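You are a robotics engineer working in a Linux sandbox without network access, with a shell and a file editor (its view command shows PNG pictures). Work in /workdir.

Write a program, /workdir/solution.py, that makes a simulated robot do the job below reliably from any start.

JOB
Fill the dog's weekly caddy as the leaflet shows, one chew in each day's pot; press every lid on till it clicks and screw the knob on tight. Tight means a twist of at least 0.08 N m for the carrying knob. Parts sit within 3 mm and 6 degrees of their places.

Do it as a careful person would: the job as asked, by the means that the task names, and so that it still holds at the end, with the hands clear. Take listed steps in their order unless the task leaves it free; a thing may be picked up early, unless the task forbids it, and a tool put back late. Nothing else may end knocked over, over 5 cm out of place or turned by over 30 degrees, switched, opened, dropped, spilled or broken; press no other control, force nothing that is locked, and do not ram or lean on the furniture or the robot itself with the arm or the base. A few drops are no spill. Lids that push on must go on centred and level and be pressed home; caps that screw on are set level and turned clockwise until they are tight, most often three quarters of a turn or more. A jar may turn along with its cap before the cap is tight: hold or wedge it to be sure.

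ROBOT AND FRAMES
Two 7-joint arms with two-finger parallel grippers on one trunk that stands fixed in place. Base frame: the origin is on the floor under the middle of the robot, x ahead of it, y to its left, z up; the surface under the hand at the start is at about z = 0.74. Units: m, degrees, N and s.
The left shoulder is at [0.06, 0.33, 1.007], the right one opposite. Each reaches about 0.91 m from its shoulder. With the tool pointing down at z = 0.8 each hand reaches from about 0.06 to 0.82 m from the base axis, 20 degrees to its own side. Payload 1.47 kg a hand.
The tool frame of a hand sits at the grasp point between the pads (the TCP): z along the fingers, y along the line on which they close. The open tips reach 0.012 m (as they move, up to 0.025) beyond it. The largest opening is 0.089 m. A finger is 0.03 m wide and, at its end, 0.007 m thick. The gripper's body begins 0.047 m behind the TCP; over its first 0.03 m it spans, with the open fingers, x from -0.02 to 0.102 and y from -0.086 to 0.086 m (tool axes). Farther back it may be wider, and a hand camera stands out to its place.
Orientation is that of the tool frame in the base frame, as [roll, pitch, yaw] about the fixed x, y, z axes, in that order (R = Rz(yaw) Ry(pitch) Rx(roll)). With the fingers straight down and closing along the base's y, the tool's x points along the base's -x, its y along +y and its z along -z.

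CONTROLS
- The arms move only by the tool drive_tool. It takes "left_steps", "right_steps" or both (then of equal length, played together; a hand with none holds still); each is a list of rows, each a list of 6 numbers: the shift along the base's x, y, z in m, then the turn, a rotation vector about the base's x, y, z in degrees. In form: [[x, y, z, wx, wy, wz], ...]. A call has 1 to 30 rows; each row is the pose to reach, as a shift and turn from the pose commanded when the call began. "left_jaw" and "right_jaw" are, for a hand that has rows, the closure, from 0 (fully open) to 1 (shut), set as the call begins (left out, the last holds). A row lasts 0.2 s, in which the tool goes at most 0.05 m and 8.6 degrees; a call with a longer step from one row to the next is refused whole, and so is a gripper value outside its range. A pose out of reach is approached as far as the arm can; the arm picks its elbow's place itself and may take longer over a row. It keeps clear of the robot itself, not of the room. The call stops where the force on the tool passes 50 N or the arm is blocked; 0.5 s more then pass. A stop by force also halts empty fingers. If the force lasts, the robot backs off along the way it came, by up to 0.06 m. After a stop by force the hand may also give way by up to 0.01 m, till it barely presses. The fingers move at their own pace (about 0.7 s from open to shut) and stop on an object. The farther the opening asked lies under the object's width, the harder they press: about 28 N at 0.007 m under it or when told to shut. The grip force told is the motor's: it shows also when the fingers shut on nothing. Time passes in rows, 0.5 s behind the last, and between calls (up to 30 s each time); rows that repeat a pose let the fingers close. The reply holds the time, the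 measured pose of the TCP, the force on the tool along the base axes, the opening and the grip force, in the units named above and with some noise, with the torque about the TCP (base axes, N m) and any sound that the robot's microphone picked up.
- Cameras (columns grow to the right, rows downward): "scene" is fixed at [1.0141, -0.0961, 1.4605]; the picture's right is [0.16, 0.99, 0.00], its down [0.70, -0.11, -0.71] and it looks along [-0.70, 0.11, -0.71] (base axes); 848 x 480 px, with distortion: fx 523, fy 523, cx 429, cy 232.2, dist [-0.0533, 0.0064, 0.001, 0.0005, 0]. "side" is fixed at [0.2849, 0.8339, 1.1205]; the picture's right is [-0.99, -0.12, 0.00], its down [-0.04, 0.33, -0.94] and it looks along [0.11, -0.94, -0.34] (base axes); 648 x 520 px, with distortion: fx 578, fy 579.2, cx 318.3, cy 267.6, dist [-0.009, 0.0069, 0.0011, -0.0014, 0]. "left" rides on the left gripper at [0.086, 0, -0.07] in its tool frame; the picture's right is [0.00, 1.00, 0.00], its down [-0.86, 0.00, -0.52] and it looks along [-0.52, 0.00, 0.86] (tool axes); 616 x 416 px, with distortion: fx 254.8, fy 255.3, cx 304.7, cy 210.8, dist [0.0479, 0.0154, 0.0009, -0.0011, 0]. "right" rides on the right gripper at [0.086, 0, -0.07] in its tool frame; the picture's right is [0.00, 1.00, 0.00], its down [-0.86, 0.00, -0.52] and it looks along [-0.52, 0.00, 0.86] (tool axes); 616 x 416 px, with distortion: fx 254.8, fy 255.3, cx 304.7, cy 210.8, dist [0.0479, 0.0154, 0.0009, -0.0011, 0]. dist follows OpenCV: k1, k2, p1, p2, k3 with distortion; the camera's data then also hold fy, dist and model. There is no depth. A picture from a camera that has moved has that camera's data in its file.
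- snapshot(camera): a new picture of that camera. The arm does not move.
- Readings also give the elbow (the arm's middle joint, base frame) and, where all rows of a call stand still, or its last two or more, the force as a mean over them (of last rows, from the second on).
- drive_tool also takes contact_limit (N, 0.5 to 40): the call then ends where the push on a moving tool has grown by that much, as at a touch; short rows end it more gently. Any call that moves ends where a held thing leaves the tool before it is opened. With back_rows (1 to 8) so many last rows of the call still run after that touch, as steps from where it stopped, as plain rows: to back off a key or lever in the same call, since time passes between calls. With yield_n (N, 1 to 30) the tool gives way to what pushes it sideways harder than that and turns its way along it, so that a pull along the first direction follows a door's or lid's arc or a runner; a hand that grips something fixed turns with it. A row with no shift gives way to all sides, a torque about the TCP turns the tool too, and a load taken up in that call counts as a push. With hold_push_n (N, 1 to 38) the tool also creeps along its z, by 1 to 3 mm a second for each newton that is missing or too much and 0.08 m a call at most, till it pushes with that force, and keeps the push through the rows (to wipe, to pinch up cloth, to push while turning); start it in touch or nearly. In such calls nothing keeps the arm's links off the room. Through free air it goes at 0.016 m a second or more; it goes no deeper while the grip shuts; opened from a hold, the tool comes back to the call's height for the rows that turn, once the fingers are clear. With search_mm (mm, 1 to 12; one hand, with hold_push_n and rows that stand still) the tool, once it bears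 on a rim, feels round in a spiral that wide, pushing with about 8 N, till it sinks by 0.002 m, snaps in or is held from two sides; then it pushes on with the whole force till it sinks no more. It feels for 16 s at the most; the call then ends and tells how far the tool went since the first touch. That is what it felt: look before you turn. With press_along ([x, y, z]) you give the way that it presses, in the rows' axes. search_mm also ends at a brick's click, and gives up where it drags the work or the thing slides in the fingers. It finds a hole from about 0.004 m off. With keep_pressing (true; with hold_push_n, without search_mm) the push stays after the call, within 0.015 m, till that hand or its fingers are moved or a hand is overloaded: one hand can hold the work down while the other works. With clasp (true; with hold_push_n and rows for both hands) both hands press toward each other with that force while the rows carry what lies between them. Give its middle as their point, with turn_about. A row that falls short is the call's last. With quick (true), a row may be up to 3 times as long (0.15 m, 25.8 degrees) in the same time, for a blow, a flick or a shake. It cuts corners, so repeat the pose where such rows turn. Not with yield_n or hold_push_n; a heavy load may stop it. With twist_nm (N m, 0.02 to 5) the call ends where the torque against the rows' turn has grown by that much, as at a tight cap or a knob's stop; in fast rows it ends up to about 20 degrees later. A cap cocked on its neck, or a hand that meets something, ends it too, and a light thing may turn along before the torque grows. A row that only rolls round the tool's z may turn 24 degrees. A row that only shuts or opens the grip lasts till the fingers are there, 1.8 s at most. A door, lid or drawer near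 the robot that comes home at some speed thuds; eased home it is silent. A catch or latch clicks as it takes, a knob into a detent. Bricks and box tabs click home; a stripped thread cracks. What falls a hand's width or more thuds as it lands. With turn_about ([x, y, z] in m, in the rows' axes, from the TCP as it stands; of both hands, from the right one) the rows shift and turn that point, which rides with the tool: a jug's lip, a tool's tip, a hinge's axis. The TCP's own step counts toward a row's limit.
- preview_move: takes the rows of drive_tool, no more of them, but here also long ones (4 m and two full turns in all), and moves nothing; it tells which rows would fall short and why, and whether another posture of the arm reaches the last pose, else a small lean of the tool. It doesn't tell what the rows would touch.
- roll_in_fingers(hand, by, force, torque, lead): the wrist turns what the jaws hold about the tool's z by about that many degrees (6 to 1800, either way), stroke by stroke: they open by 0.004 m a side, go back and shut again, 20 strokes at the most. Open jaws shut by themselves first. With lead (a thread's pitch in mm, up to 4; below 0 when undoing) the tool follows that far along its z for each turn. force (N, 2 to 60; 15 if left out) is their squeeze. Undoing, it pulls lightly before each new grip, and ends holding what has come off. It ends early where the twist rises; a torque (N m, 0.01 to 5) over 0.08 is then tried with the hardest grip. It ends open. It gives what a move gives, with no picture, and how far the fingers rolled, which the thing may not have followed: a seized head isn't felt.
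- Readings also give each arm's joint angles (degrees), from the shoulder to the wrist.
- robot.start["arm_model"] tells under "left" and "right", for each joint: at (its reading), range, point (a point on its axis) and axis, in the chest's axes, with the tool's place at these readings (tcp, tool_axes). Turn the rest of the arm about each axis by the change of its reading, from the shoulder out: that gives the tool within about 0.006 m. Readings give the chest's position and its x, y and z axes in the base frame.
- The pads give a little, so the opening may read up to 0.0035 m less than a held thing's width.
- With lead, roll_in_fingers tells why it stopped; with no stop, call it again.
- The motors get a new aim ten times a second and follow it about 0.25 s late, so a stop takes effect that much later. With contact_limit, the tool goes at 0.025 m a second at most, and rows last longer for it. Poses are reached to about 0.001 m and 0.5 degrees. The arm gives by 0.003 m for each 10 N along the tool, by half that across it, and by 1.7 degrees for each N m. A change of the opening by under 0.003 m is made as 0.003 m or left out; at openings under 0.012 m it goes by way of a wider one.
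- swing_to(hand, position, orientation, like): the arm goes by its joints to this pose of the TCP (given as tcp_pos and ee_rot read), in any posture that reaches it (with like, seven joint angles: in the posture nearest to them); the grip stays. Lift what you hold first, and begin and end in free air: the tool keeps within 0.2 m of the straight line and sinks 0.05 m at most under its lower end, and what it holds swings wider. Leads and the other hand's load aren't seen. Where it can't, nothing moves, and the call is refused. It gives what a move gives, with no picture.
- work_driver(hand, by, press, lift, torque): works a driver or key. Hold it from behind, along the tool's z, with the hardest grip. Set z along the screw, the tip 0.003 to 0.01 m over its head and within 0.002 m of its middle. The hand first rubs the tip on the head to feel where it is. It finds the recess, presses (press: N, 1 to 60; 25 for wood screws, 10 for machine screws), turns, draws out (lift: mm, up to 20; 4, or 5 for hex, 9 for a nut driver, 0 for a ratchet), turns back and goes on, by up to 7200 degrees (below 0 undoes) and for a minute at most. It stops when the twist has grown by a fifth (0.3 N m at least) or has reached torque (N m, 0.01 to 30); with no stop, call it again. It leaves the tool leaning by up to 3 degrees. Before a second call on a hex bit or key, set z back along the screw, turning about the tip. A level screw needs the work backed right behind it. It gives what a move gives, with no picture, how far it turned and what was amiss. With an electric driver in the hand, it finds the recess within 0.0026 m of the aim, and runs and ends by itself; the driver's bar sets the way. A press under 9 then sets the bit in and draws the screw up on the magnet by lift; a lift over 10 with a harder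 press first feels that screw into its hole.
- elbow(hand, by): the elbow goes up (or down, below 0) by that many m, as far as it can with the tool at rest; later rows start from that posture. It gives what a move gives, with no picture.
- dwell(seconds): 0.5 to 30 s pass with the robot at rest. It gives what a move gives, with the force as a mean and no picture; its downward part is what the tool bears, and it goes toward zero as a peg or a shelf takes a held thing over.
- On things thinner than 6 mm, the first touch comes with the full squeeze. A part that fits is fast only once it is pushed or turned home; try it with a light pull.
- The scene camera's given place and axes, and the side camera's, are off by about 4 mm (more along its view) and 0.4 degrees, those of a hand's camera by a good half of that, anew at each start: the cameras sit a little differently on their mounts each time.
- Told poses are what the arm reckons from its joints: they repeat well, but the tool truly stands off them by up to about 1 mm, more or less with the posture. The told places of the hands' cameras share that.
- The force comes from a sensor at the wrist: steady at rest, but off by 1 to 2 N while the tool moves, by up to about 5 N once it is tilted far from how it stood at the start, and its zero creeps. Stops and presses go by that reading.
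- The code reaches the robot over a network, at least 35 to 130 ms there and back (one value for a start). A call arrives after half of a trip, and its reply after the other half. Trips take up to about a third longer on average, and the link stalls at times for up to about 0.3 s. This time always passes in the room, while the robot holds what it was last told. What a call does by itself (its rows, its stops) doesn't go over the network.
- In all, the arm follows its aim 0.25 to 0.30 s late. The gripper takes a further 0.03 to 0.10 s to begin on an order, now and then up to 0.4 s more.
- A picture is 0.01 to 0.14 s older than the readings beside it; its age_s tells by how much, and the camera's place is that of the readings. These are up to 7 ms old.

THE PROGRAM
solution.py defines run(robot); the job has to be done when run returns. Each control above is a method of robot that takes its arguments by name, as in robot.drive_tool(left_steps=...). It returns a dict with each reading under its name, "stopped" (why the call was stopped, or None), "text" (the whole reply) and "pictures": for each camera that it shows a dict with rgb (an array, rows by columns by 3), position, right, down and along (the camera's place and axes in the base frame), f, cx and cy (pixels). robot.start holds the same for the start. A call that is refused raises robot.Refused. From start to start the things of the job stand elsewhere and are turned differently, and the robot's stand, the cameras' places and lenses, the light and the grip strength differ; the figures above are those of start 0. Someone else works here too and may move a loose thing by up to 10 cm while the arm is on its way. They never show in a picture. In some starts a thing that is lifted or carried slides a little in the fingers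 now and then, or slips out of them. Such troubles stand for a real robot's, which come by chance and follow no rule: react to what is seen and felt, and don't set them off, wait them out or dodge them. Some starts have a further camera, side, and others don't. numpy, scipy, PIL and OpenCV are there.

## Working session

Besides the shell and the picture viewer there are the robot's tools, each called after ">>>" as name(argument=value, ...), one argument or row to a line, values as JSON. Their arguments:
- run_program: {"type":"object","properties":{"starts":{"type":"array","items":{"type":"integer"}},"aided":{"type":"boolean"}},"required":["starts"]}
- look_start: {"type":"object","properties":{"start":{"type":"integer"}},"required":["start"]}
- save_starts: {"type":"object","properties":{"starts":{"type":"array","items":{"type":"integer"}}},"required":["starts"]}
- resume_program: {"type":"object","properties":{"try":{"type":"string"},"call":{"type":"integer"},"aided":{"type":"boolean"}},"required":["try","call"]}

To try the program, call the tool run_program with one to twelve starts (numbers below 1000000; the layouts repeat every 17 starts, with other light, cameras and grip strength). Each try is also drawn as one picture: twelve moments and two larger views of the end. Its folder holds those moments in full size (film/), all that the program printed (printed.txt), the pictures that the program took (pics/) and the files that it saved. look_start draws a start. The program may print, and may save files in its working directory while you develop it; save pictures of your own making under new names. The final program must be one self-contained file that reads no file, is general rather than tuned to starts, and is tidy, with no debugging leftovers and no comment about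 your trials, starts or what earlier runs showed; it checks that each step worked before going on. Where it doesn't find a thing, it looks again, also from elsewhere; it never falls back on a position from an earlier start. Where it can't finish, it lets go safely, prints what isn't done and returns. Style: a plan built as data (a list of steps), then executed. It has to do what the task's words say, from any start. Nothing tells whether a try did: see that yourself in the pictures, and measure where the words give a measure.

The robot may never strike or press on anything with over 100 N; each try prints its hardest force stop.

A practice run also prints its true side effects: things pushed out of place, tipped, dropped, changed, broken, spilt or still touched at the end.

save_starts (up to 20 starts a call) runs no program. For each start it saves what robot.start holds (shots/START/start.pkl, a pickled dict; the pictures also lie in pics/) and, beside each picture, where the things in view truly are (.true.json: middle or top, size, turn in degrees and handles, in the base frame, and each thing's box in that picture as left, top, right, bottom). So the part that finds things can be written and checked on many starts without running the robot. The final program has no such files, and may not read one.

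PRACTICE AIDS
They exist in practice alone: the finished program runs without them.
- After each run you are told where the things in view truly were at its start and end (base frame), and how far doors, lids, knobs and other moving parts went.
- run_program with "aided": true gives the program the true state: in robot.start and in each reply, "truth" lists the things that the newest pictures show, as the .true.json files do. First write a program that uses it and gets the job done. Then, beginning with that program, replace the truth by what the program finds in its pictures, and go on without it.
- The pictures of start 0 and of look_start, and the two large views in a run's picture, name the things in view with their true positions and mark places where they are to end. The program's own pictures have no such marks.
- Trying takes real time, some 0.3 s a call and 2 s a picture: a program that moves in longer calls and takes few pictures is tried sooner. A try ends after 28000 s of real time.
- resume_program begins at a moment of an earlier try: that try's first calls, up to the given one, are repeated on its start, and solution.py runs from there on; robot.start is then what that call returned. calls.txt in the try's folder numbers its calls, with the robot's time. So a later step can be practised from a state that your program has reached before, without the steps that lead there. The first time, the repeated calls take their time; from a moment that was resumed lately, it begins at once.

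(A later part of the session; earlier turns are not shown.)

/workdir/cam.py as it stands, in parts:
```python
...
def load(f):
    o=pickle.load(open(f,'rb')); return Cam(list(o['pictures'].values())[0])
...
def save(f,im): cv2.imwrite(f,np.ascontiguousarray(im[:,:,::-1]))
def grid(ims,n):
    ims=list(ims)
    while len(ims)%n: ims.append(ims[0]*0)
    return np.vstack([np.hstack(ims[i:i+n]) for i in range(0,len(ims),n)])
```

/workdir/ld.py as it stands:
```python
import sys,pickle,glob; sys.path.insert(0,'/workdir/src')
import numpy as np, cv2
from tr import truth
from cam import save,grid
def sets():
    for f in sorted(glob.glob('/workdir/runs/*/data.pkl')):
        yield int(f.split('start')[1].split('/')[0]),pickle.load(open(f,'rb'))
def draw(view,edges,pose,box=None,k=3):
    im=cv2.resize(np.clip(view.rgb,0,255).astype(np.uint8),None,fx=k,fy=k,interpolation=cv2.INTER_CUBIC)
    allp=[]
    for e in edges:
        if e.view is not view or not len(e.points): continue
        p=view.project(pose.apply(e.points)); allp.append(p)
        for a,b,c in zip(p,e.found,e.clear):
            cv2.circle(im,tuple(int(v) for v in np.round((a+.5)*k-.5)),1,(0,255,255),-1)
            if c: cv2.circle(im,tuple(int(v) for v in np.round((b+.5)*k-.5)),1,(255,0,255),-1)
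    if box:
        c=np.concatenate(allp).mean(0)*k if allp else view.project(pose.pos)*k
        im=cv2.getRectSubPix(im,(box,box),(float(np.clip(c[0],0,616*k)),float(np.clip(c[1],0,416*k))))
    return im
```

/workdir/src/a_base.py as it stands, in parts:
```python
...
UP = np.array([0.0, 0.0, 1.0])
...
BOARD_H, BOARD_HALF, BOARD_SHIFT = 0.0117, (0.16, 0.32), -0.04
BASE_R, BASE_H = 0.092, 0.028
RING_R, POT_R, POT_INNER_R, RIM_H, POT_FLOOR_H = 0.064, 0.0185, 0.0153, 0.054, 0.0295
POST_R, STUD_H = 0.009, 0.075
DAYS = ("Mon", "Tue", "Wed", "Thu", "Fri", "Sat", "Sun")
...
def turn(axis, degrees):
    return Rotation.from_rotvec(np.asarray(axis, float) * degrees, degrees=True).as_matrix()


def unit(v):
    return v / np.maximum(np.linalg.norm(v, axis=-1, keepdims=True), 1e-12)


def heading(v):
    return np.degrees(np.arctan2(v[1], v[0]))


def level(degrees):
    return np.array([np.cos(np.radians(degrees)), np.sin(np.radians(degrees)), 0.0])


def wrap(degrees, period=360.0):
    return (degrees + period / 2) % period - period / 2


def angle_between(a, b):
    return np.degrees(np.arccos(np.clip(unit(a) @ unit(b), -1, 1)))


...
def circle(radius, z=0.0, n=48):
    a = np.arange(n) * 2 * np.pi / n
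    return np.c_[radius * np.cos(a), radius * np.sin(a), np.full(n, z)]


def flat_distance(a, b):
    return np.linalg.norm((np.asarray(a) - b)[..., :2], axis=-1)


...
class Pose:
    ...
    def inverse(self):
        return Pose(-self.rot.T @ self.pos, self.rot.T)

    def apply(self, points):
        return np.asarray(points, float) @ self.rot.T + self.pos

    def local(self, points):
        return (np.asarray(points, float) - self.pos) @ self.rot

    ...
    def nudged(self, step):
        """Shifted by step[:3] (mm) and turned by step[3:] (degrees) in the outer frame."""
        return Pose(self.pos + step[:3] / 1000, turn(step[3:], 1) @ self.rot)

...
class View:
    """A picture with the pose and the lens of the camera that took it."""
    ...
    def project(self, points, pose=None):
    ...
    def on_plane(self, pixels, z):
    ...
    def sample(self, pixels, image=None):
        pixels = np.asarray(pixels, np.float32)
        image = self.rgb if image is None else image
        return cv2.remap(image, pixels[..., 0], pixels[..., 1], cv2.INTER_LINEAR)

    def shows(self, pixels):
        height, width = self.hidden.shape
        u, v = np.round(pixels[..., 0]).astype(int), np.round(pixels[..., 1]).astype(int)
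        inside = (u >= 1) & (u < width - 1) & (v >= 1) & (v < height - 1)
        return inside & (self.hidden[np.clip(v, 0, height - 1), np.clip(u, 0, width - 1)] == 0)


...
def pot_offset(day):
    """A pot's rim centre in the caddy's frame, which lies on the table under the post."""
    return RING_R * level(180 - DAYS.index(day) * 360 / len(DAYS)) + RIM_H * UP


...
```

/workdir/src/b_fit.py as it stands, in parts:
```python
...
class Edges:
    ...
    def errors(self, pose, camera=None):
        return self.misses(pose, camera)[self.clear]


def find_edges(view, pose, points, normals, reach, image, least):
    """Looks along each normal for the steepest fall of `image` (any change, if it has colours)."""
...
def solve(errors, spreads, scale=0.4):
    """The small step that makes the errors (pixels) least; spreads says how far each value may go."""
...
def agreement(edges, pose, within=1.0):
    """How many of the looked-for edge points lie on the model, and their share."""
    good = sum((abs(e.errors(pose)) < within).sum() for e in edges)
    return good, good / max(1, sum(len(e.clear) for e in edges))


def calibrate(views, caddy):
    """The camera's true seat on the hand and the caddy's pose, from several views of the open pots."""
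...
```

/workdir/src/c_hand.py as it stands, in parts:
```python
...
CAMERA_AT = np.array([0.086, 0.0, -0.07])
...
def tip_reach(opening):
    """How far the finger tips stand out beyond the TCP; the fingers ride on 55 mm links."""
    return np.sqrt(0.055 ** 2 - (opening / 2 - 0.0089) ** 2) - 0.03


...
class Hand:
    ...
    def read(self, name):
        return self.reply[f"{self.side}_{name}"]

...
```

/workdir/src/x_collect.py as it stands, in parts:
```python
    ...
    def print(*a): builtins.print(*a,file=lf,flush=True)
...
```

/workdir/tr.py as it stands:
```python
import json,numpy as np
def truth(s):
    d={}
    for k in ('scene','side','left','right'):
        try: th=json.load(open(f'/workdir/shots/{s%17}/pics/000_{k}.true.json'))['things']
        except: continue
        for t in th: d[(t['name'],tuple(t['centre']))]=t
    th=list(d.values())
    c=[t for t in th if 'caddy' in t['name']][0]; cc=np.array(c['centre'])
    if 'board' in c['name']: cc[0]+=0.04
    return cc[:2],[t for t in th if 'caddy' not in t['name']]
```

```bash
cd /workdir; sed -i 's/0.0153, 0.054, 0.0295/0.0153, 0.0532, 0.0295/' src/a_base.py
cat > t2.py <<'E'
from ld import *
exec(open('src/a_base.py').read()+open('src/b_fit.py').read())
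S={}; crops=[]; seats={}
for s,d in sets():
    cc,th=truth(s)
    for side in ('left','right'):
        vs=[View(x['pic']) for x in d if x['tag'] in('cal','survey') and x['side']==side][:4]
        seat,c,q,edges=calibrate(vs,Pose(np.r_[cc,0.74])); seats[s,side]=(seat.pos,seat.rot,c.pos,c.rot)
        for x in d:
            if x['side']!=side or x['tag']=='cal': continue
            v=View(x['pic'],seat)
            g=np.stack(np.meshgrid(np.linspace(-.19,.11,40),np.linspace(-.31,.31,80),[BOARD_H]),-1).reshape(-1,3); g=g[np.hypot(g[:,0],g[:,1])>0.12]
            px=v.project(c.apply(g)); px=px[v.shows(px)&(px[:,1]<240)]
            if len(px)<30: continue
            col=v.sample(px[None])[0]; m=np.median(col,0)
            def add(k,P):
                px=v.project(P); px=px[v.shows(px)&(px[:,1]<240)]
                if len(px)>2:
                    r=np.log((v.sample(px[None])[0]+4)/(m+4)); S.setdefault(k,[]).append(np.c_[r[:,1],r[:,0]-r[:,1],r[:,2]-r[:,1]])
            S.setdefault('matrgb',[]).append(m[None])
            add('mat',c.apply(g[np.min([flat_distance(c.apply(g),t['centre']) for t in th],0)>0.045]))
            w=np.c_[np.random.uniform(-.2,.1,200),np.random.choice([-1,1],200)*np.random.uniform(.36,.45,200),np.zeros(200)]; add('wood',c.apply(w))
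            add('edge',c.apply(np.c_[np.full(100,-.199),np.linspace(-.3,.3,100),np.full(100,BOARD_H)]))
            for t in th:
                p=np.array(t['centre'])
                if s==15 and t['name']=='joint chew' and p[1]<0: continue
                if 'chew' in t['name']: add(t['name'],p+np.random.uniform(-.004,.004,(30,3)))
                elif 'knob' in t['name']: add('knob',p+np.random.uniform(-.007,.007,(60,3)))
                elif t['tilt']==0: add('lid',p+circle(0.019,0.006)); add('window',p+circle(0.008,0.006))
            if x['tag']!='survey' and ('knob' in x['tag'][1]['name']):
                px=v.project(np.array(x['tag'][1]['centre'])); crops.append(cv2.resize(cv2.getRectSubPix(x['pic']['rgb'],(130,130),tuple(px.tolist())),None,fx=2.3,fy=2.3,interpolation=cv2.INTER_CUBIC))
for k,v in S.items(): print(k,np.round(np.percentile(np.concatenate(v),[2,10,50,90,98],axis=0).T,2).tolist())
pickle.dump(seats,open('seats.pkl','wb'))
save('v/a.png',(255*(grid(crops[:12],6)/255)**0.7).astype(np.uint8))
E
python3 t2.py
```

```text
matrgb [[61.5, 65.08, 74.33, 82.96, 91.37], [67.19, 69.38, 79.8, 90.49, 97.25], [64.13, 66.53, 80.33, 93.07, 99.56]]
mat [[-0.1, -0.05, 0.01, 0.07, 0.12], [-0.03, -0.02, -0.0, 0.02, 0.03], [-0.03, -0.02, 0.0, 0.02, 0.03]]
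edge [[-1.01, -0.65, -0.2, 0.32, 0.92], [0.03, 0.08, 0.29, 0.35, 0.44], [-0.52, -0.41, -0.27, -0.06, -0.03]]
probiotic chew [[-0.25, 0.24, 0.5, 0.58, 0.62], [-0.38, -0.35, -0.33, -0.31, -0.28], [-1.16, -0.9, -0.82, -0.78, -0.76]]
joint chew [[-1.22, -0.73, -0.32, -0.23, -0.18], [0.39, 0.4, 0.43, 0.51, 0.62], [-0.44, -0.36, -0.28, -0.23, -0.22]]
salmon chew [[-0.45, -0.18, 0.46, 0.54, 0.6], [0.5, 0.52, 0.54, 0.59, 0.64], [-0.2, -0.14, -0.11, -0.09, -0.08]]
wood [[0.1, 0.19, 0.35, 0.5, 0.57], [0.32, 0.33, 0.37, 0.4, 0.42], [-0.53, -0.5, -0.46, -0.42, -0.4]]
knob [[-1.59, -0.67, -0.24, -0.04, 0.04], [0.05, 0.06, 0.08, 0.11, 0.16], [-0.13, -0.07, -0.04, -0.02, -0.0]]
lid [[0.75, 0.9, 0.98, 1.05, 1.1], [0.06, 0.07, 0.08, 0.09, 0.1], [-0.07, -0.07, -0.05, -0.04, -0.03]]
window [[0.11, 0.17, 0.28, 0.74, 0.8], [0.0, 0.01, 0.03, 0.07, 0.08], [-0.09, -0.05, -0.03, -0.02, -0.01]]
```

View /workdir/v/a.png

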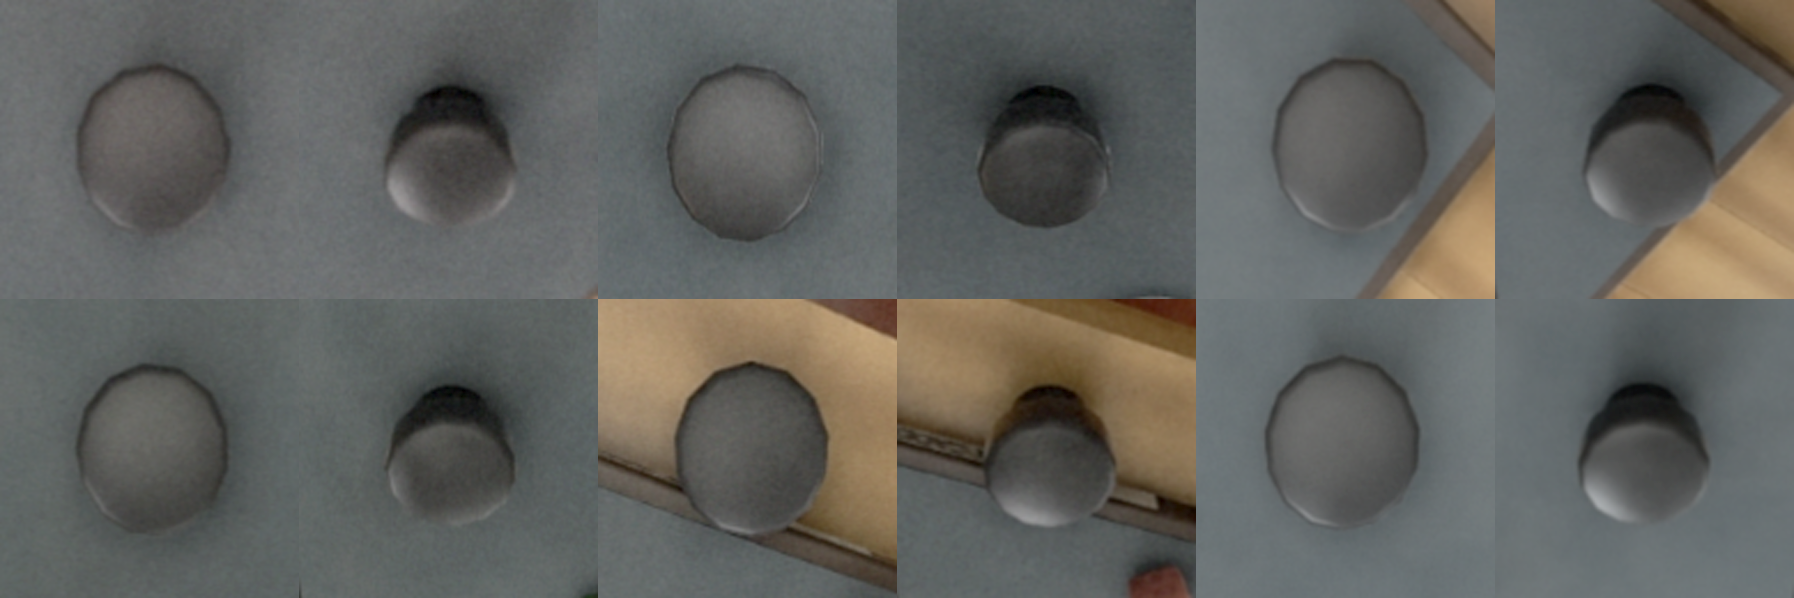

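```bash
cd /workdir; cat > src/b_parts.py <<'E'


# ---------------------------------------------------------------- the loose parts

@dataclass(eq=False)
class Kind:
    """A sort of part: its convex pieces about its middle, and its colour beside the board's."""
    name: str
    pieces: list
    width: float
    height: float
    light: tuple
    hue: tuple
    chroma: tuple

    @property
    def is_chew(self):
        return self.name.endswith("chew")

    @property
    def points(self):
        return np.concatenate(self.pieces)


def rounded_cube(side, radius):
    ball = unit(np.array([[x, y, z] for x in (0, 1) for y in (0, 1) for z in (0, 1)][1:], float)) * radius
    return np.concatenate([(ball + side / 2 - radius) * [x, y, z] for x in (-1, 1) for y in (-1, 1) for z in (-1, 1)])


def turned_shape(*rings):
    return np.concatenate([circle(radius, z) for radius, z in rings])


CUBE = [rounded_cube(0.017, 0.002)]
JOINT = Kind("joint chew", CUBE, 0.017, 0.017, (-9, -0.02), (-43, -22), (0.36, 0.9))
PROBIOTIC = Kind("probiotic chew", CUBE, 0.017, 0.017, (-9, 9), (-135, -85), (0.45, 9))
SALMON = Kind("salmon chew", CUBE, 0.017, 0.017, (-0.7, 9), (-24, 5), (0.36, 0.8))
LID = Kind("lid", [turned_shape((0.022, -0.0055), (0.022, 0.005), (0.021, 0.006))],
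           0.044, 0.012, (0.3, 9), (-999, 999), (-9, 0.3))
KNOB = Kind("knob", [turned_shape((0.0167, 0.0015), (0.0167, 0.0135), (0.0155, 0.015)),
                     turned_shape((0.012, -0.0145), (0.012, 0.0015))],
            0.0334, 0.030, (-9, 0.2), (-70, 10), (0.05, 0.22))
KINDS = (JOINT, PROBIOTIC, SALMON, LID, KNOB)


@dataclass(eq=False)
class Part:
    kind: Kind
    pose: Pose
    score: float = 1.0


def board_of(caddy):
    """The frame of the board that the caddy is cleated to, at its top face."""
    return caddy @ Pose(np.array([BOARD_SHIFT, 0, BOARD_H]))


def on_board(caddy, points, margin=0.0):
    return (abs(board_of(caddy).local(points)[..., :2]) < np.array(BOARD_HALF) - margin).all(-1)


def ground(caddy, points):
    return caddy.pos[2] + BOARD_H * on_board(caddy, points)


def hide(view, points):
    hull = cv2.convexHull(np.clip(view.project(points), -2000, 2000).astype(np.int32))
    cv2.fillConvexPoly(view.hidden, hull, 1)


def box(xs, ys, zs):
    return np.array([[x, y, z] for x in xs for y in ys for z in zs], float)


def hide_fingers(view, tool, opening):
    half, tip = opening / 2, tip_reach(opening)
    for side in (-1, 1):
        hide(view, tool.apply(box((-0.016, 0.017), (side * (half + 0.001), side * (half + 0.010)), (tip + 0.001, 0))))
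        hide(view, tool.apply(box((-0.016, 0.017), (side * half, side * (half + 0.016)), (tip - 0.018, tip - 0.06))))
        hide(view, tool.apply(box((-0.016, 0.019), (side * half, side * (half + 0.03)), (tip - 0.04, tip - 0.07))))
    view.hidden[-25:] = 1


def measure_tones(view, caddy, usual):
    """Gives the view each pixel's lightness, hue and chroma beside the board's; returns the board's colour."""
    spots = board_of(caddy).apply(box(np.linspace(-0.15, 0.15, 31), np.linspace(-0.31, 0.31, 63), [0]))
    pixels = view.project(spots[flat_distance(spots, caddy.pos) > 0.11])
    pixels = pixels[view.shows(pixels)]
    board = usual
    if len(pixels):
        colours = view.sample(pixels[None])[0]
        greyish = (abs(np.log((colours[:, 0] + 4) / (colours[:, 2] + 4))) < 0.35) & (colours[:, 1] > 30)
        if greyish.sum() > 40:
            board = np.median(colours[greyish], 0)
    ratio = np.log((cv2.GaussianBlur(view.rgb, (0, 0), 0.7) + 4) / (board + 4)).astype(np.float32)
    red, blue = ratio[..., 0] - ratio[..., 1], ratio[..., 2] - ratio[..., 1]
    view.tones = ratio[..., 1], red, blue
    view.maps = {}
    return board


def likeness(view, kind):
    """How much each pixel looks like this kind of part, 0 to 1."""
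    def between(values, limits, soft):
        return np.clip(0.5 + np.minimum(values - limits[0], limits[1] - values) / soft, 0, 1)

    if kind not in view.maps:
        light, red, blue = view.tones
        if kind is KNOB:
            red, blue = cv2.GaussianBlur(red, (0, 0), 1.2), cv2.GaussianBlur(blue, (0, 0), 1.2)
        chroma = np.hypot(red, blue)
        match = (between(light, kind.light, 0.3) * between(np.degrees(np.arctan2(blue, red)), kind.hue, 10)
                 * between(chroma, kind.chroma, 0.05 if kind is KNOB else 0.2))
        if kind is KNOB:
            match = np.maximum(match, between(light, (-9, -0.55), 0.3) * between(chroma, (-9, 0.36), 0.1))
        view.maps[kind] = match.astype(np.float32)
    return view.maps[kind]


def ring_mean(image, seen, inner, outer, cell):
    """The image's mean over a ring round each cell, and the share of that ring that is seen."""
    n = int(outer / cell) + 1
    radius = np.hypot(*np.mgrid[-n:n + 1, -n:n + 1]) * cell
    ring = ((radius >= inner) & (radius <= outer)).astype(np.float32)
    total, share = (cv2.filter2D(a, -1, ring / ring.sum(), borderType=cv2.BORDER_CONSTANT)
                    for a in (image * seen, seen))
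    return total / np.maximum(share, 0.05), share


def spot_parts(view, caddy, margin=0.0):
    """The parts that the view shows round the caddy, at their rough places."""
    cell, board = 0.002, board_of(caddy)
    xs, ys = np.arange(-0.3, 0.28, cell), np.arange(-0.66, 0.66, cell)
    plane = board.apply(np.stack(np.meshgrid(xs, ys, [0], indexing="ij"), -1)[:, :, 0])
    allowed = ((xs > -BOARD_HALF[0] - 0.04 - margin) & (xs < BOARD_HALF[0] + 0.012 + margin))[:, None]
    allowed = allowed & (flat_distance(plane, caddy.pos) > BASE_R + 0.008)
    allowed &= flat_distance(plane, view.pose.pos) < 1.25 * (view.pose.pos[2] - board.pos[2])
    behind = np.zeros_like(view.hidden)
    for piece in [turned_shape((BASE_R + 0.009, BOARD_H), (BASE_R, BASE_H))] + [
            pot_offset(day) + turned_shape((0.022, -0.026), (0.023, 0.005)) for day in DAYS]:
        cv2.fillConvexPoly(behind, cv2.convexHull(np.clip(view.project(caddy.apply(piece)), -2000, 2000)
                                                  .astype(np.int32)), 1)
    parts = []
    for kind in KINDS:
        points = plane + UP * kind.height * (0.5 if kind.is_chew else 0.65)
        pixels = view.project(points)
        seen = (view.shows(pixels) & (view.sample(pixels, behind) == 0)).astype(np.float32)
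        match = view.sample(pixels, likeness(view, kind))
        radius = kind.width / 2
        body, share = ring_mean(match, seen, 0.7 * radius if kind is LID else 0, 0.9 * radius, cell)
        around, _ = ring_mean(match, seen, radius + 0.007, radius + 0.014, cell)
        score = cv2.GaussianBlur((body - around) * np.clip((share - 0.5) / 0.4, 0, 1), (0, 0), 1.0)
        peaks = (score == ndimage.maximum_filter(score, int(1.5 * kind.width / cell) | 1)) & (score > 0.3) & allowed
        for i, j in zip(*np.nonzero(peaks)):
            pos = points[i, j]
            if not on_board(caddy, pos, -0.3 * radius):
                pos = view.on_plane(pixels[i, j], pos[2] - BOARD_H * (0.4 if kind is LID else 1))
            parts.append(Part(kind, Pose(pos - UP * kind.height * (0 if kind.is_chew else 0.15)), score[i, j]))
    return [p for p in parts if not any(
        q.kind is LID and p.kind is KNOB and flat_distance(p.pose.pos, q.pose.pos) < 0.022 for q in parts)]


def outline(view, kind, pose, spacing=3.0):
    """Points of a part that lie on its silhouette in the view, with their outward normals."""
    hulls = []
    for piece in kind.pieces:
        pixels = view.project(pose.apply(piece)).astype(np.float32)
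        order = cv2.convexHull(pixels, returnPoints=False)[:, 0]
        hulls.append((piece[order], pixels[order]))
    points, normals = [], []
    for corners, pixels in hulls:
        sides = np.roll(pixels, -1, 0) - pixels
        lengths = np.maximum(np.linalg.norm(sides, axis=1), 1e-6)
        marks = np.linspace(0, lengths.sum(), int(np.clip(lengths.sum() / spacing, 8, 120)), endpoint=False)
        index = np.searchsorted(np.cumsum(lengths), marks, "right").clip(0, len(lengths) - 1)
        part = ((marks - np.cumsum(lengths)[index]) / lengths[index] + 1)[:, None]
        at = pixels[index] + part * sides[index]
        out = unit(sides[index, ::-1] * [1, -1])
        out *= np.sign(((at - pixels.mean(0)) * out).sum(1))[:, None]
        free = [all(other is pixels or cv2.pointPolygonTest(other, p.tolist(), True) < -1 for _, other in hulls)
                for p in at]
        points.append((corners[index] + part * (np.roll(corners, -1, 0) - corners)[index])[free])
        normals.append(out[free])
    return np.concatenate(points), np.concatenate(normals)


def outline_edges(view, kind, pose, reach, fine=False):
    points, normals = outline(view, kind, pose)
    image, least = (view.rgb, 3.0) if fine else (likeness(view, kind), 0.08)
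    return find_edges(view, pose, points, normals, reach, image, least)


def fit_part(views, kind, pose, spreads, reaches=(9, 6, 4, 2.5)):
    """The pose that puts the part's outline on its edges in the views, and the share of it that fits."""
    for reach in reaches:
        edges = [outline_edges(view, kind, pose, reach) for view in views]
        if sum(e.clear.sum() for e in edges) < 10:
            return pose, 0.0
        pose = pose.nudged(solve(lambda s: np.concatenate([e.errors(pose.nudged(s)) for e in edges]),
                                 spreads, max(0.6, reach / 4)))
    edges = [outline_edges(view, kind, pose, 3) for view in views]
    return pose, min(agreement([e], pose, 1.3)[1] for e in edges)


def resting(kind, pos, rot, floor):
    return Pose(np.r_[pos[:2], floor - (kind.points @ rot.T)[:, 2].min()], rot)


def locate(views, part, caddy):
    """The part's exact pose from close views: flat on the board or the table, else leaning or lying."""
    kind, pos = part.kind, part.pose.pos
    floors = [caddy.pos[2] + h for h, possible in ((BOARD_H, on_board(caddy, pos, -0.012)),
                                                   (0, not on_board(caddy, pos, 0.005))) if possible]
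    spin = 30 if kind.is_chew else 0
    turns = [turn(UP, yaw) for yaw in ((0, 30, 60) if kind.is_chew else (0,))]
    flat = max((fit_part(views, kind, resting(kind, pos, rot, floor), [10, 10, 0, 0, 0, spin])
                for floor in floors for rot in turns), key=lambda fit: fit[1])
    if flat[1] > 0.85:
        return flat
    tilt = 73 if kind is KNOB else 27
    guesses = [Pose(pos, turn(level(way), tilt) @ flat[0].rot) for way in range(0, 360, 45 if kind is KNOB else 90)]
    loose = max((fit_part(views, kind, guess, [10, 10, 10, 20, 20, spin], (9, 6, 4, 4, 2.5))
                 for guess in guesses + [flat[0]]), key=lambda fit: fit[1])
    return loose if loose[1] > flat[1] + 0.15 else flat
E
cat > lib.py <<'E'
from ld import *
import time
for f in ('a_base','b_fit','b_parts','c_hand'): exec(compile(open(f'/workdir/src/{f}.py').read(),f,'exec'))
def toolof(v):
    Rc=np.array([[0,1,0],[-0.8572,0,-0.5149],[-0.5149,0,0.8572]]).T
    return v.told@Pose(CAMERA_AT,Rotation.from_matrix(Rc).as_matrix()).inverse()
E
cat > t3.py <<'E'
from lib import *
seats=pickle.load(open('seats.pkl','rb')); crops=[]
for s,d in sets():
    cc,th=truth(s); got={}; false=[]
    prev=None
    for x in d:
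        if x['tag']=='cal': continue
        a=seats[s,x['side']]; seat,c=Pose(*a[:2]),Pose(*a[2:])
        v=View(x['pic'],seat); hide_fingers(v,toolof(v),x['w']); measure_tones(v,c,np.array([75,80,80]))
        ps=spot_parts(v,c)
        for p in ps:
            m=[(flat_distance(p.pose.pos,t['centre']),i) for i,t in enumerate(th) if p.kind.name in t['name']]; dd,i=min(m)
            if dd<0.015:
                if x['tag']=='survey' and p.score>got.get(i,(0,))[0]: got[i]=(p.score,dd)
            else: false.append((x['tag'] if x['tag']=='survey' else 'c',p.kind.name,np.round(board_of(c).local(p.pose.pos)[:2],3).tolist(),round(float(p.score),2)))
        if x['tag'][0]=='close': prev=v,ps
        if x['tag'][0]=='hover':
            t=x['tag'][1]; m=[p for p in prev[1] if p.kind.name in t['name'] and flat_distance(p.pose.pos,t['centre'])<0.02]
            if not m: print('  MISSED',t['name']); continue
            t0=time.time(); pose,q=locate([prev[0],v],m[0],c)
            print('  ',t['name'][:9],np.round((pose.pos-t['centre'])*1000,1),'tilt',round(angle_between(pose.axis,UP),1),t['tilt'],'yaw',round(wrap(heading(pose.rot[:,0])-t['yaw'],90),1) if 'chew' in t['name'] else '','q',round(q,2),'t',round(time.time()-t0,1))
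            if q<0.85 or 'knob' in t['name']: crops+=[draw(w,[outline_edges(w,m[0].kind,pose,3)],pose,300,2.5) for w in (prev[0],v)]
    print(s,'missing',[th[i]['name'] for i in range(len(th)) if i not in got],'min score',round(float(min(g[0] for g in got.values())),2),'max err',round(max(g[1] for g in got.values()),4),'false',false)
save('v/a.png',grid(crops[:24],6))
E
python3 t3.py
```

```text
   probiotic [ 0.5  1.1 -0.4] tilt 11.5 90 yaw -8.3 q 0.87 t 0.2
   window li [0.6 0.5 1.1] tilt 14.4 24 yaw  q 1.0 t 0.2
   carrying  [-0.1  0.3 -2.7] tilt 3.1 0 yaw  q 0.73 t 0.4
   joint che [ 1.1  2.6 -3.1] tilt 18.8 0 yaw -0.6 q 0.67 t 0.2
   window li [ 0.2  0.8 -0.3] tilt 31.7 33 yaw  q 1.0 t 0.2
   joint che [ 0.1 -0.3 -1.8] tilt 10.8 0 yaw 0.5 q 0.76 t 0.2
1 missing [] min score 0.79 max err 0.0038 false [('survey', 'joint chew', [-0.209, 0.418], 0.33), ('survey', 'knob', [-0.209, -0.2], 0.32), ('survey', 'knob', [-0.209, -0.145], 0.3), ('survey', 'knob', [-0.209, -0.011], 0.43), ('survey', 'knob', [-0.207, -0.081], 0.31), ('survey', 'joint chew', [-0.209, -0.39], 0.42), ('survey', 'knob', [-0.209, -0.351], 0.45), ('survey', 'knob', [-0.207, -0.305], 0.31), ('survey', 'knob', [-0.207, -0.238], 0.46), ('c', 'lid', [-0.084, -0.054], 0.32), ('c', 'knob', [0.0, -0.22], 0.32)]
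   carrying  [ 4.3 -5.7 -1.5] tilt 0.0 73 yaw  q 0.11 t 0.5
   joint che [ 1.5  0.7 -2.1] tilt 13.2 0 yaw -0.1 q 0.79 t 0.2
   window li [ 0.7 -0.7 -0. ] tilt 29.6 27 yaw  q 0.92 t 0.2
   window li [ 0.7 -1.3 -0.8] tilt 0.0 0 yaw  q 0.66 t 0.2
2 missing [] min score 0.68 max err 0.0075 false [('survey', 'knob', [-0.209, 0.039], 0.52), ('survey', 'joint chew', [-0.207, 0.363], 0.33), ('c', 'knob', [0.062, 0.2], 0.34), ('survey', 'joint chew', [-0.207, -0.12], 0.52), ('survey', 'joint chew', [-0.203, -0.195], 0.36), ('survey', 'knob', [-0.209, -0.012], 0.56), ('survey', 'joint chew', [-0.205, -0.388], 0.32), ('survey', 'joint chew', [-0.203, -0.357], 0.33), ('survey', 'joint chew', [-0.201, -0.219], 0.39), ('c', 'knob', [-0.082, -0.238], 0.3), ('c', 'knob', [-0.09, -0.232], 0.37)]
   joint che [-0.8  0.3 -1.3] tilt 11.7 0 yaw -1.0 q 0.67 t 0.3
   probiotic [-1.2 -0.3  0.2] tilt 0.0 0 yaw 0.2 q 0.8 t 0.2
   carrying  [ 0.6 -1.1 -3.1] tilt 1.5 0 yaw  q 0.72 t 0.4
   joint che [ 1.  -1.2 -2.1] tilt 8.1 0 yaw -0.7 q 0.86 t 0.3
10 missing [] min score 0.74 max err 0.0052 false [('survey', 'joint chew', [-0.209, 0.043], 0.51), ('survey', 'knob', [-0.207, 0.009], 0.7), ('survey', 'joint chew', [-0.207, 0.242], 0.5), ('survey', 'joint chew', [-0.207, 0.367], 0.32), ('survey', 'joint chew', [-0.209, -0.231], 0.37), ('survey', 'joint chew', [-0.207, -0.198], 0.37), ('survey', 'joint chew', [-0.207, -0.122], 0.47), ('survey', 'knob', [-0.207, -0.028], 0.53), ('survey', 'joint chew', [-0.209, -0.39], 0.38), ('survey', 'joint chew', [-0.209, -0.357], 0.32), ('survey', 'joint chew', [-0.209, -0.328], 0.43), ('survey', 'knob', [-0.199, -0.225], 0.37)]
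   joint che [ 0.9  2.3 -3.4] tilt 19.3 90 yaw 5.1 q 0.56 t 0.3
   carrying  [-1.7  0.6 -0.8] tilt 0.0 0 yaw  q 0.69 t 0.4
   probiotic [-1.2  1.2  0.2] tilt 0.0 0 yaw 0.1 q 1.0 t 0.1
   window li [0.2 1.2 1. ] tilt 20.9 22 yaw  q 0.84 t 0.2
   probiotic [0.1 0.5 0.2] tilt 0.0 0 yaw -0.3 q 0.95 t 0.1
13 missing [] min score 0.8 max err 0.0039 false [('survey', 'knob', [-0.209, 0.07], 0.58), ('survey', 'knob', [-0.199, 0.02], 0.31), ('survey', 'knob', [-0.205, 0.221], 0.66), ('survey', 'joint chew', [-0.209, -0.231], 0.35), ('survey', 'joint chew', [-0.207, -0.191], 0.45), ('survey', 'joint chew', [-0.207, -0.124], 0.49), ('survey', 'salmon chew', [-0.209, -0.036], 0.33), ('survey', 'knob', [-0.199, -0.011], 0.35), ('survey', 'joint chew', [-0.209, -0.392], 0.41), ('survey', 'joint chew', [-0.207, -0.332], 0.46), ('survey', 'salmon chew', [-0.209, -0.294], 0.42), ('c', 'lid', [-0.158, -0.16], 0.33), ('c', 'lid', [-0.142, -0.102], 0.36), ('c', 'knob', [0.052, -0.128], 0.37)]
   probiotic [-1.4 -0.   0.2] tilt 0.0 0 yaw -0.4 q 1.0 t 0.1
   window li [-0.2  0.7  1.4] tilt 21.0 24 yaw  q 0.96 t 0.2
   window li [-0.8  0.2 -0.3] tilt 21.6 23 yaw  q 1.0 t 0.2
   window li [-0.6 -0.3 -0.2] tilt 22.8 25 yaw  q 0.99 t 0.2
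   joint che [-0.5 -0.4  0.2] tilt 0.0 0 yaw 2.4 q 0.0 t 0.2
15 missing [] min score 0.75 max err 0.0035 false [('survey', 'knob', [-0.209, 0.079], 0.62), ('survey', 'knob', [-0.209, 0.223], 0.42), ('survey', 'joint chew', [-0.209, -0.185], 0.46), ('survey', 'joint chew', [-0.207, -0.11], 0.46), ('survey', 'lid', [-0.124, -0.312], 0.3), ('survey', 'joint chew', [-0.209, -0.313], 0.5), ('survey', 'joint chew', [-0.207, -0.357], 0.34), ('survey', 'joint chew', [-0.204, -0.221], 0.32), ('survey', 'salmon chew', [-0.209, -0.248], 0.37), ('c', 'joint chew', [-0.207, -0.177], 0.6), ('c', 'joint chew', [-0.056, -0.132], 0.87), ('c', 'knob', [-0.088, -0.132], 0.37)]
   carrying  [ 0.   0.4 -2.6] tilt 3.2 0 yaw  q 0.75 t 0.4
   probiotic [-0.3  0.8  0.2] tilt 0.0 0 yaw -0.5 q 0.95 t 0.1
   window li [ 0.   0.9 -0. ] tilt 32.8 34 yaw  q 0.97 t 0.2
   window li [0.4 1.2 0.7] tilt 23.9 25 yaw  q 0.9 t 0.2
   joint che [ 0.6  0.5 -2.1] tilt 9.8 0 yaw -0.3 q 0.92 t 0.2
16 missing [] min score 0.65 max err 0.0025 false [('survey', 'knob', [-0.209, 0.018], 0.64), ('survey', 'joint chew', [-0.209, -0.12], 0.51), ('survey', 'salmon chew', [-0.209, -0.087], 0.44), ('survey', 'knob', [-0.209, -0.01], 0.76), ('survey', 'joint chew', [-0.209, -0.324], 0.5), ('c', 'knob', [-0.044, -0.234], 0.32), ('c', 'knob', [-0.032, -0.172], 0.35), ('c', 'knob', [-0.112, -0.148], 0.36), ('c', 'knob', [-0.108, -0.274], 0.32), ('c', 'lid', [-0.002, -0.246], 0.41), ('c', 'knob', [-0.094, -0.256], 0.32), ('c', 'knob', [-0.032, -0.138], 0.36), ('c', 'knob', [-0.112, -0.12], 0.33)]
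   joint che [ 0.8 -0.4  0.5] tilt 0.0 90 yaw 5.7 q 0.32 t 0.3
   carrying  [ 0.7  0.8 -0.5] tilt 0.0 0 yaw  q 0.23 t 0.4
   joint che [ 0.6  1.9 -2.1] tilt 13.7 0 yaw 0.7 q 0.82 t 0.2
   window li [0.4 0.4 0.3] tilt 26.6 27 yaw  q 0.89 t 0.2
   window li [-0.   1.1  0.1] tilt 26.2 26 yaw  q 1.0 t 0.2
   joint che [ 1.3  0.7 -1.2] tilt 8.4 0 yaw 1.1 q 0.82 t 0.2
4 missing [] min score 0.66 max err 0.0037 false [('survey', 'joint chew', [-0.209, 0.238], 0.58), ('c', 'joint chew', [-0.184, 0.018], 0.36), ('survey', 'joint chew', [-0.209, -0.189], 0.48), ('survey', 'joint chew', [-0.209, -0.124], 0.5), ('survey', 'knob', [-0.209, -0.016], 0.51), ('survey', 'joint chew', [-0.209, -0.392], 0.36), ('survey', 'joint chew', [-0.209, -0.332], 0.51), ('c', 'knob', [-0.066, -0.242], 0.39), ('c', 'joint chew', [-0.182, 0.018], 0.43)]
   probiotic [ 0.1 -1.  -0.8] tilt 12.0 90 yaw 0.6 q 0.9 t 0.2
   carrying  [-0.8 -1.4 -0.8] tilt 0.0 0 yaw  q 0.54 t 0.4
   joint che [ 0.2 -0.2 -1.8] tilt 9.9 0 yaw 0.2 q 0.71 t 0.3
   joint che [ 1.8 -0.9 -1.9] tilt 13.8 180 yaw -0.4 q 0.52 t 0.3
   salmon ch [-0.   0.2  1.5] tilt 4.6 0 yaw -0.2 q 0.98 t 0.2
6 missing [] min score 0.62 max err 0.0041 false [('survey', 'knob', [-0.208, 0.033], 0.53), ('survey', 'knob', [0.03, 0.25], 0.3), ('survey', 'joint chew', [-0.207, 0.238], 0.58), ('survey', 'joint chew', [-0.207, 0.47], 0.32), ('survey', 'joint chew', [-0.209, -0.185], 0.48), ('survey', 'joint chew', [-0.205, -0.229], 0.38), ('survey', 'knob', [-0.209, -0.018], 0.69), ('survey', 'joint chew', [-0.207, -0.39], 0.39), ('survey', 'joint chew', [-0.207, -0.324], 0.43), ('survey', 'salmon chew', [-0.209, -0.292], 0.34), ('c', 'knob', [-0.158, -0.272], 0.3), ('c', 'knob', [-0.066, -0.224], 0.39)]
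```

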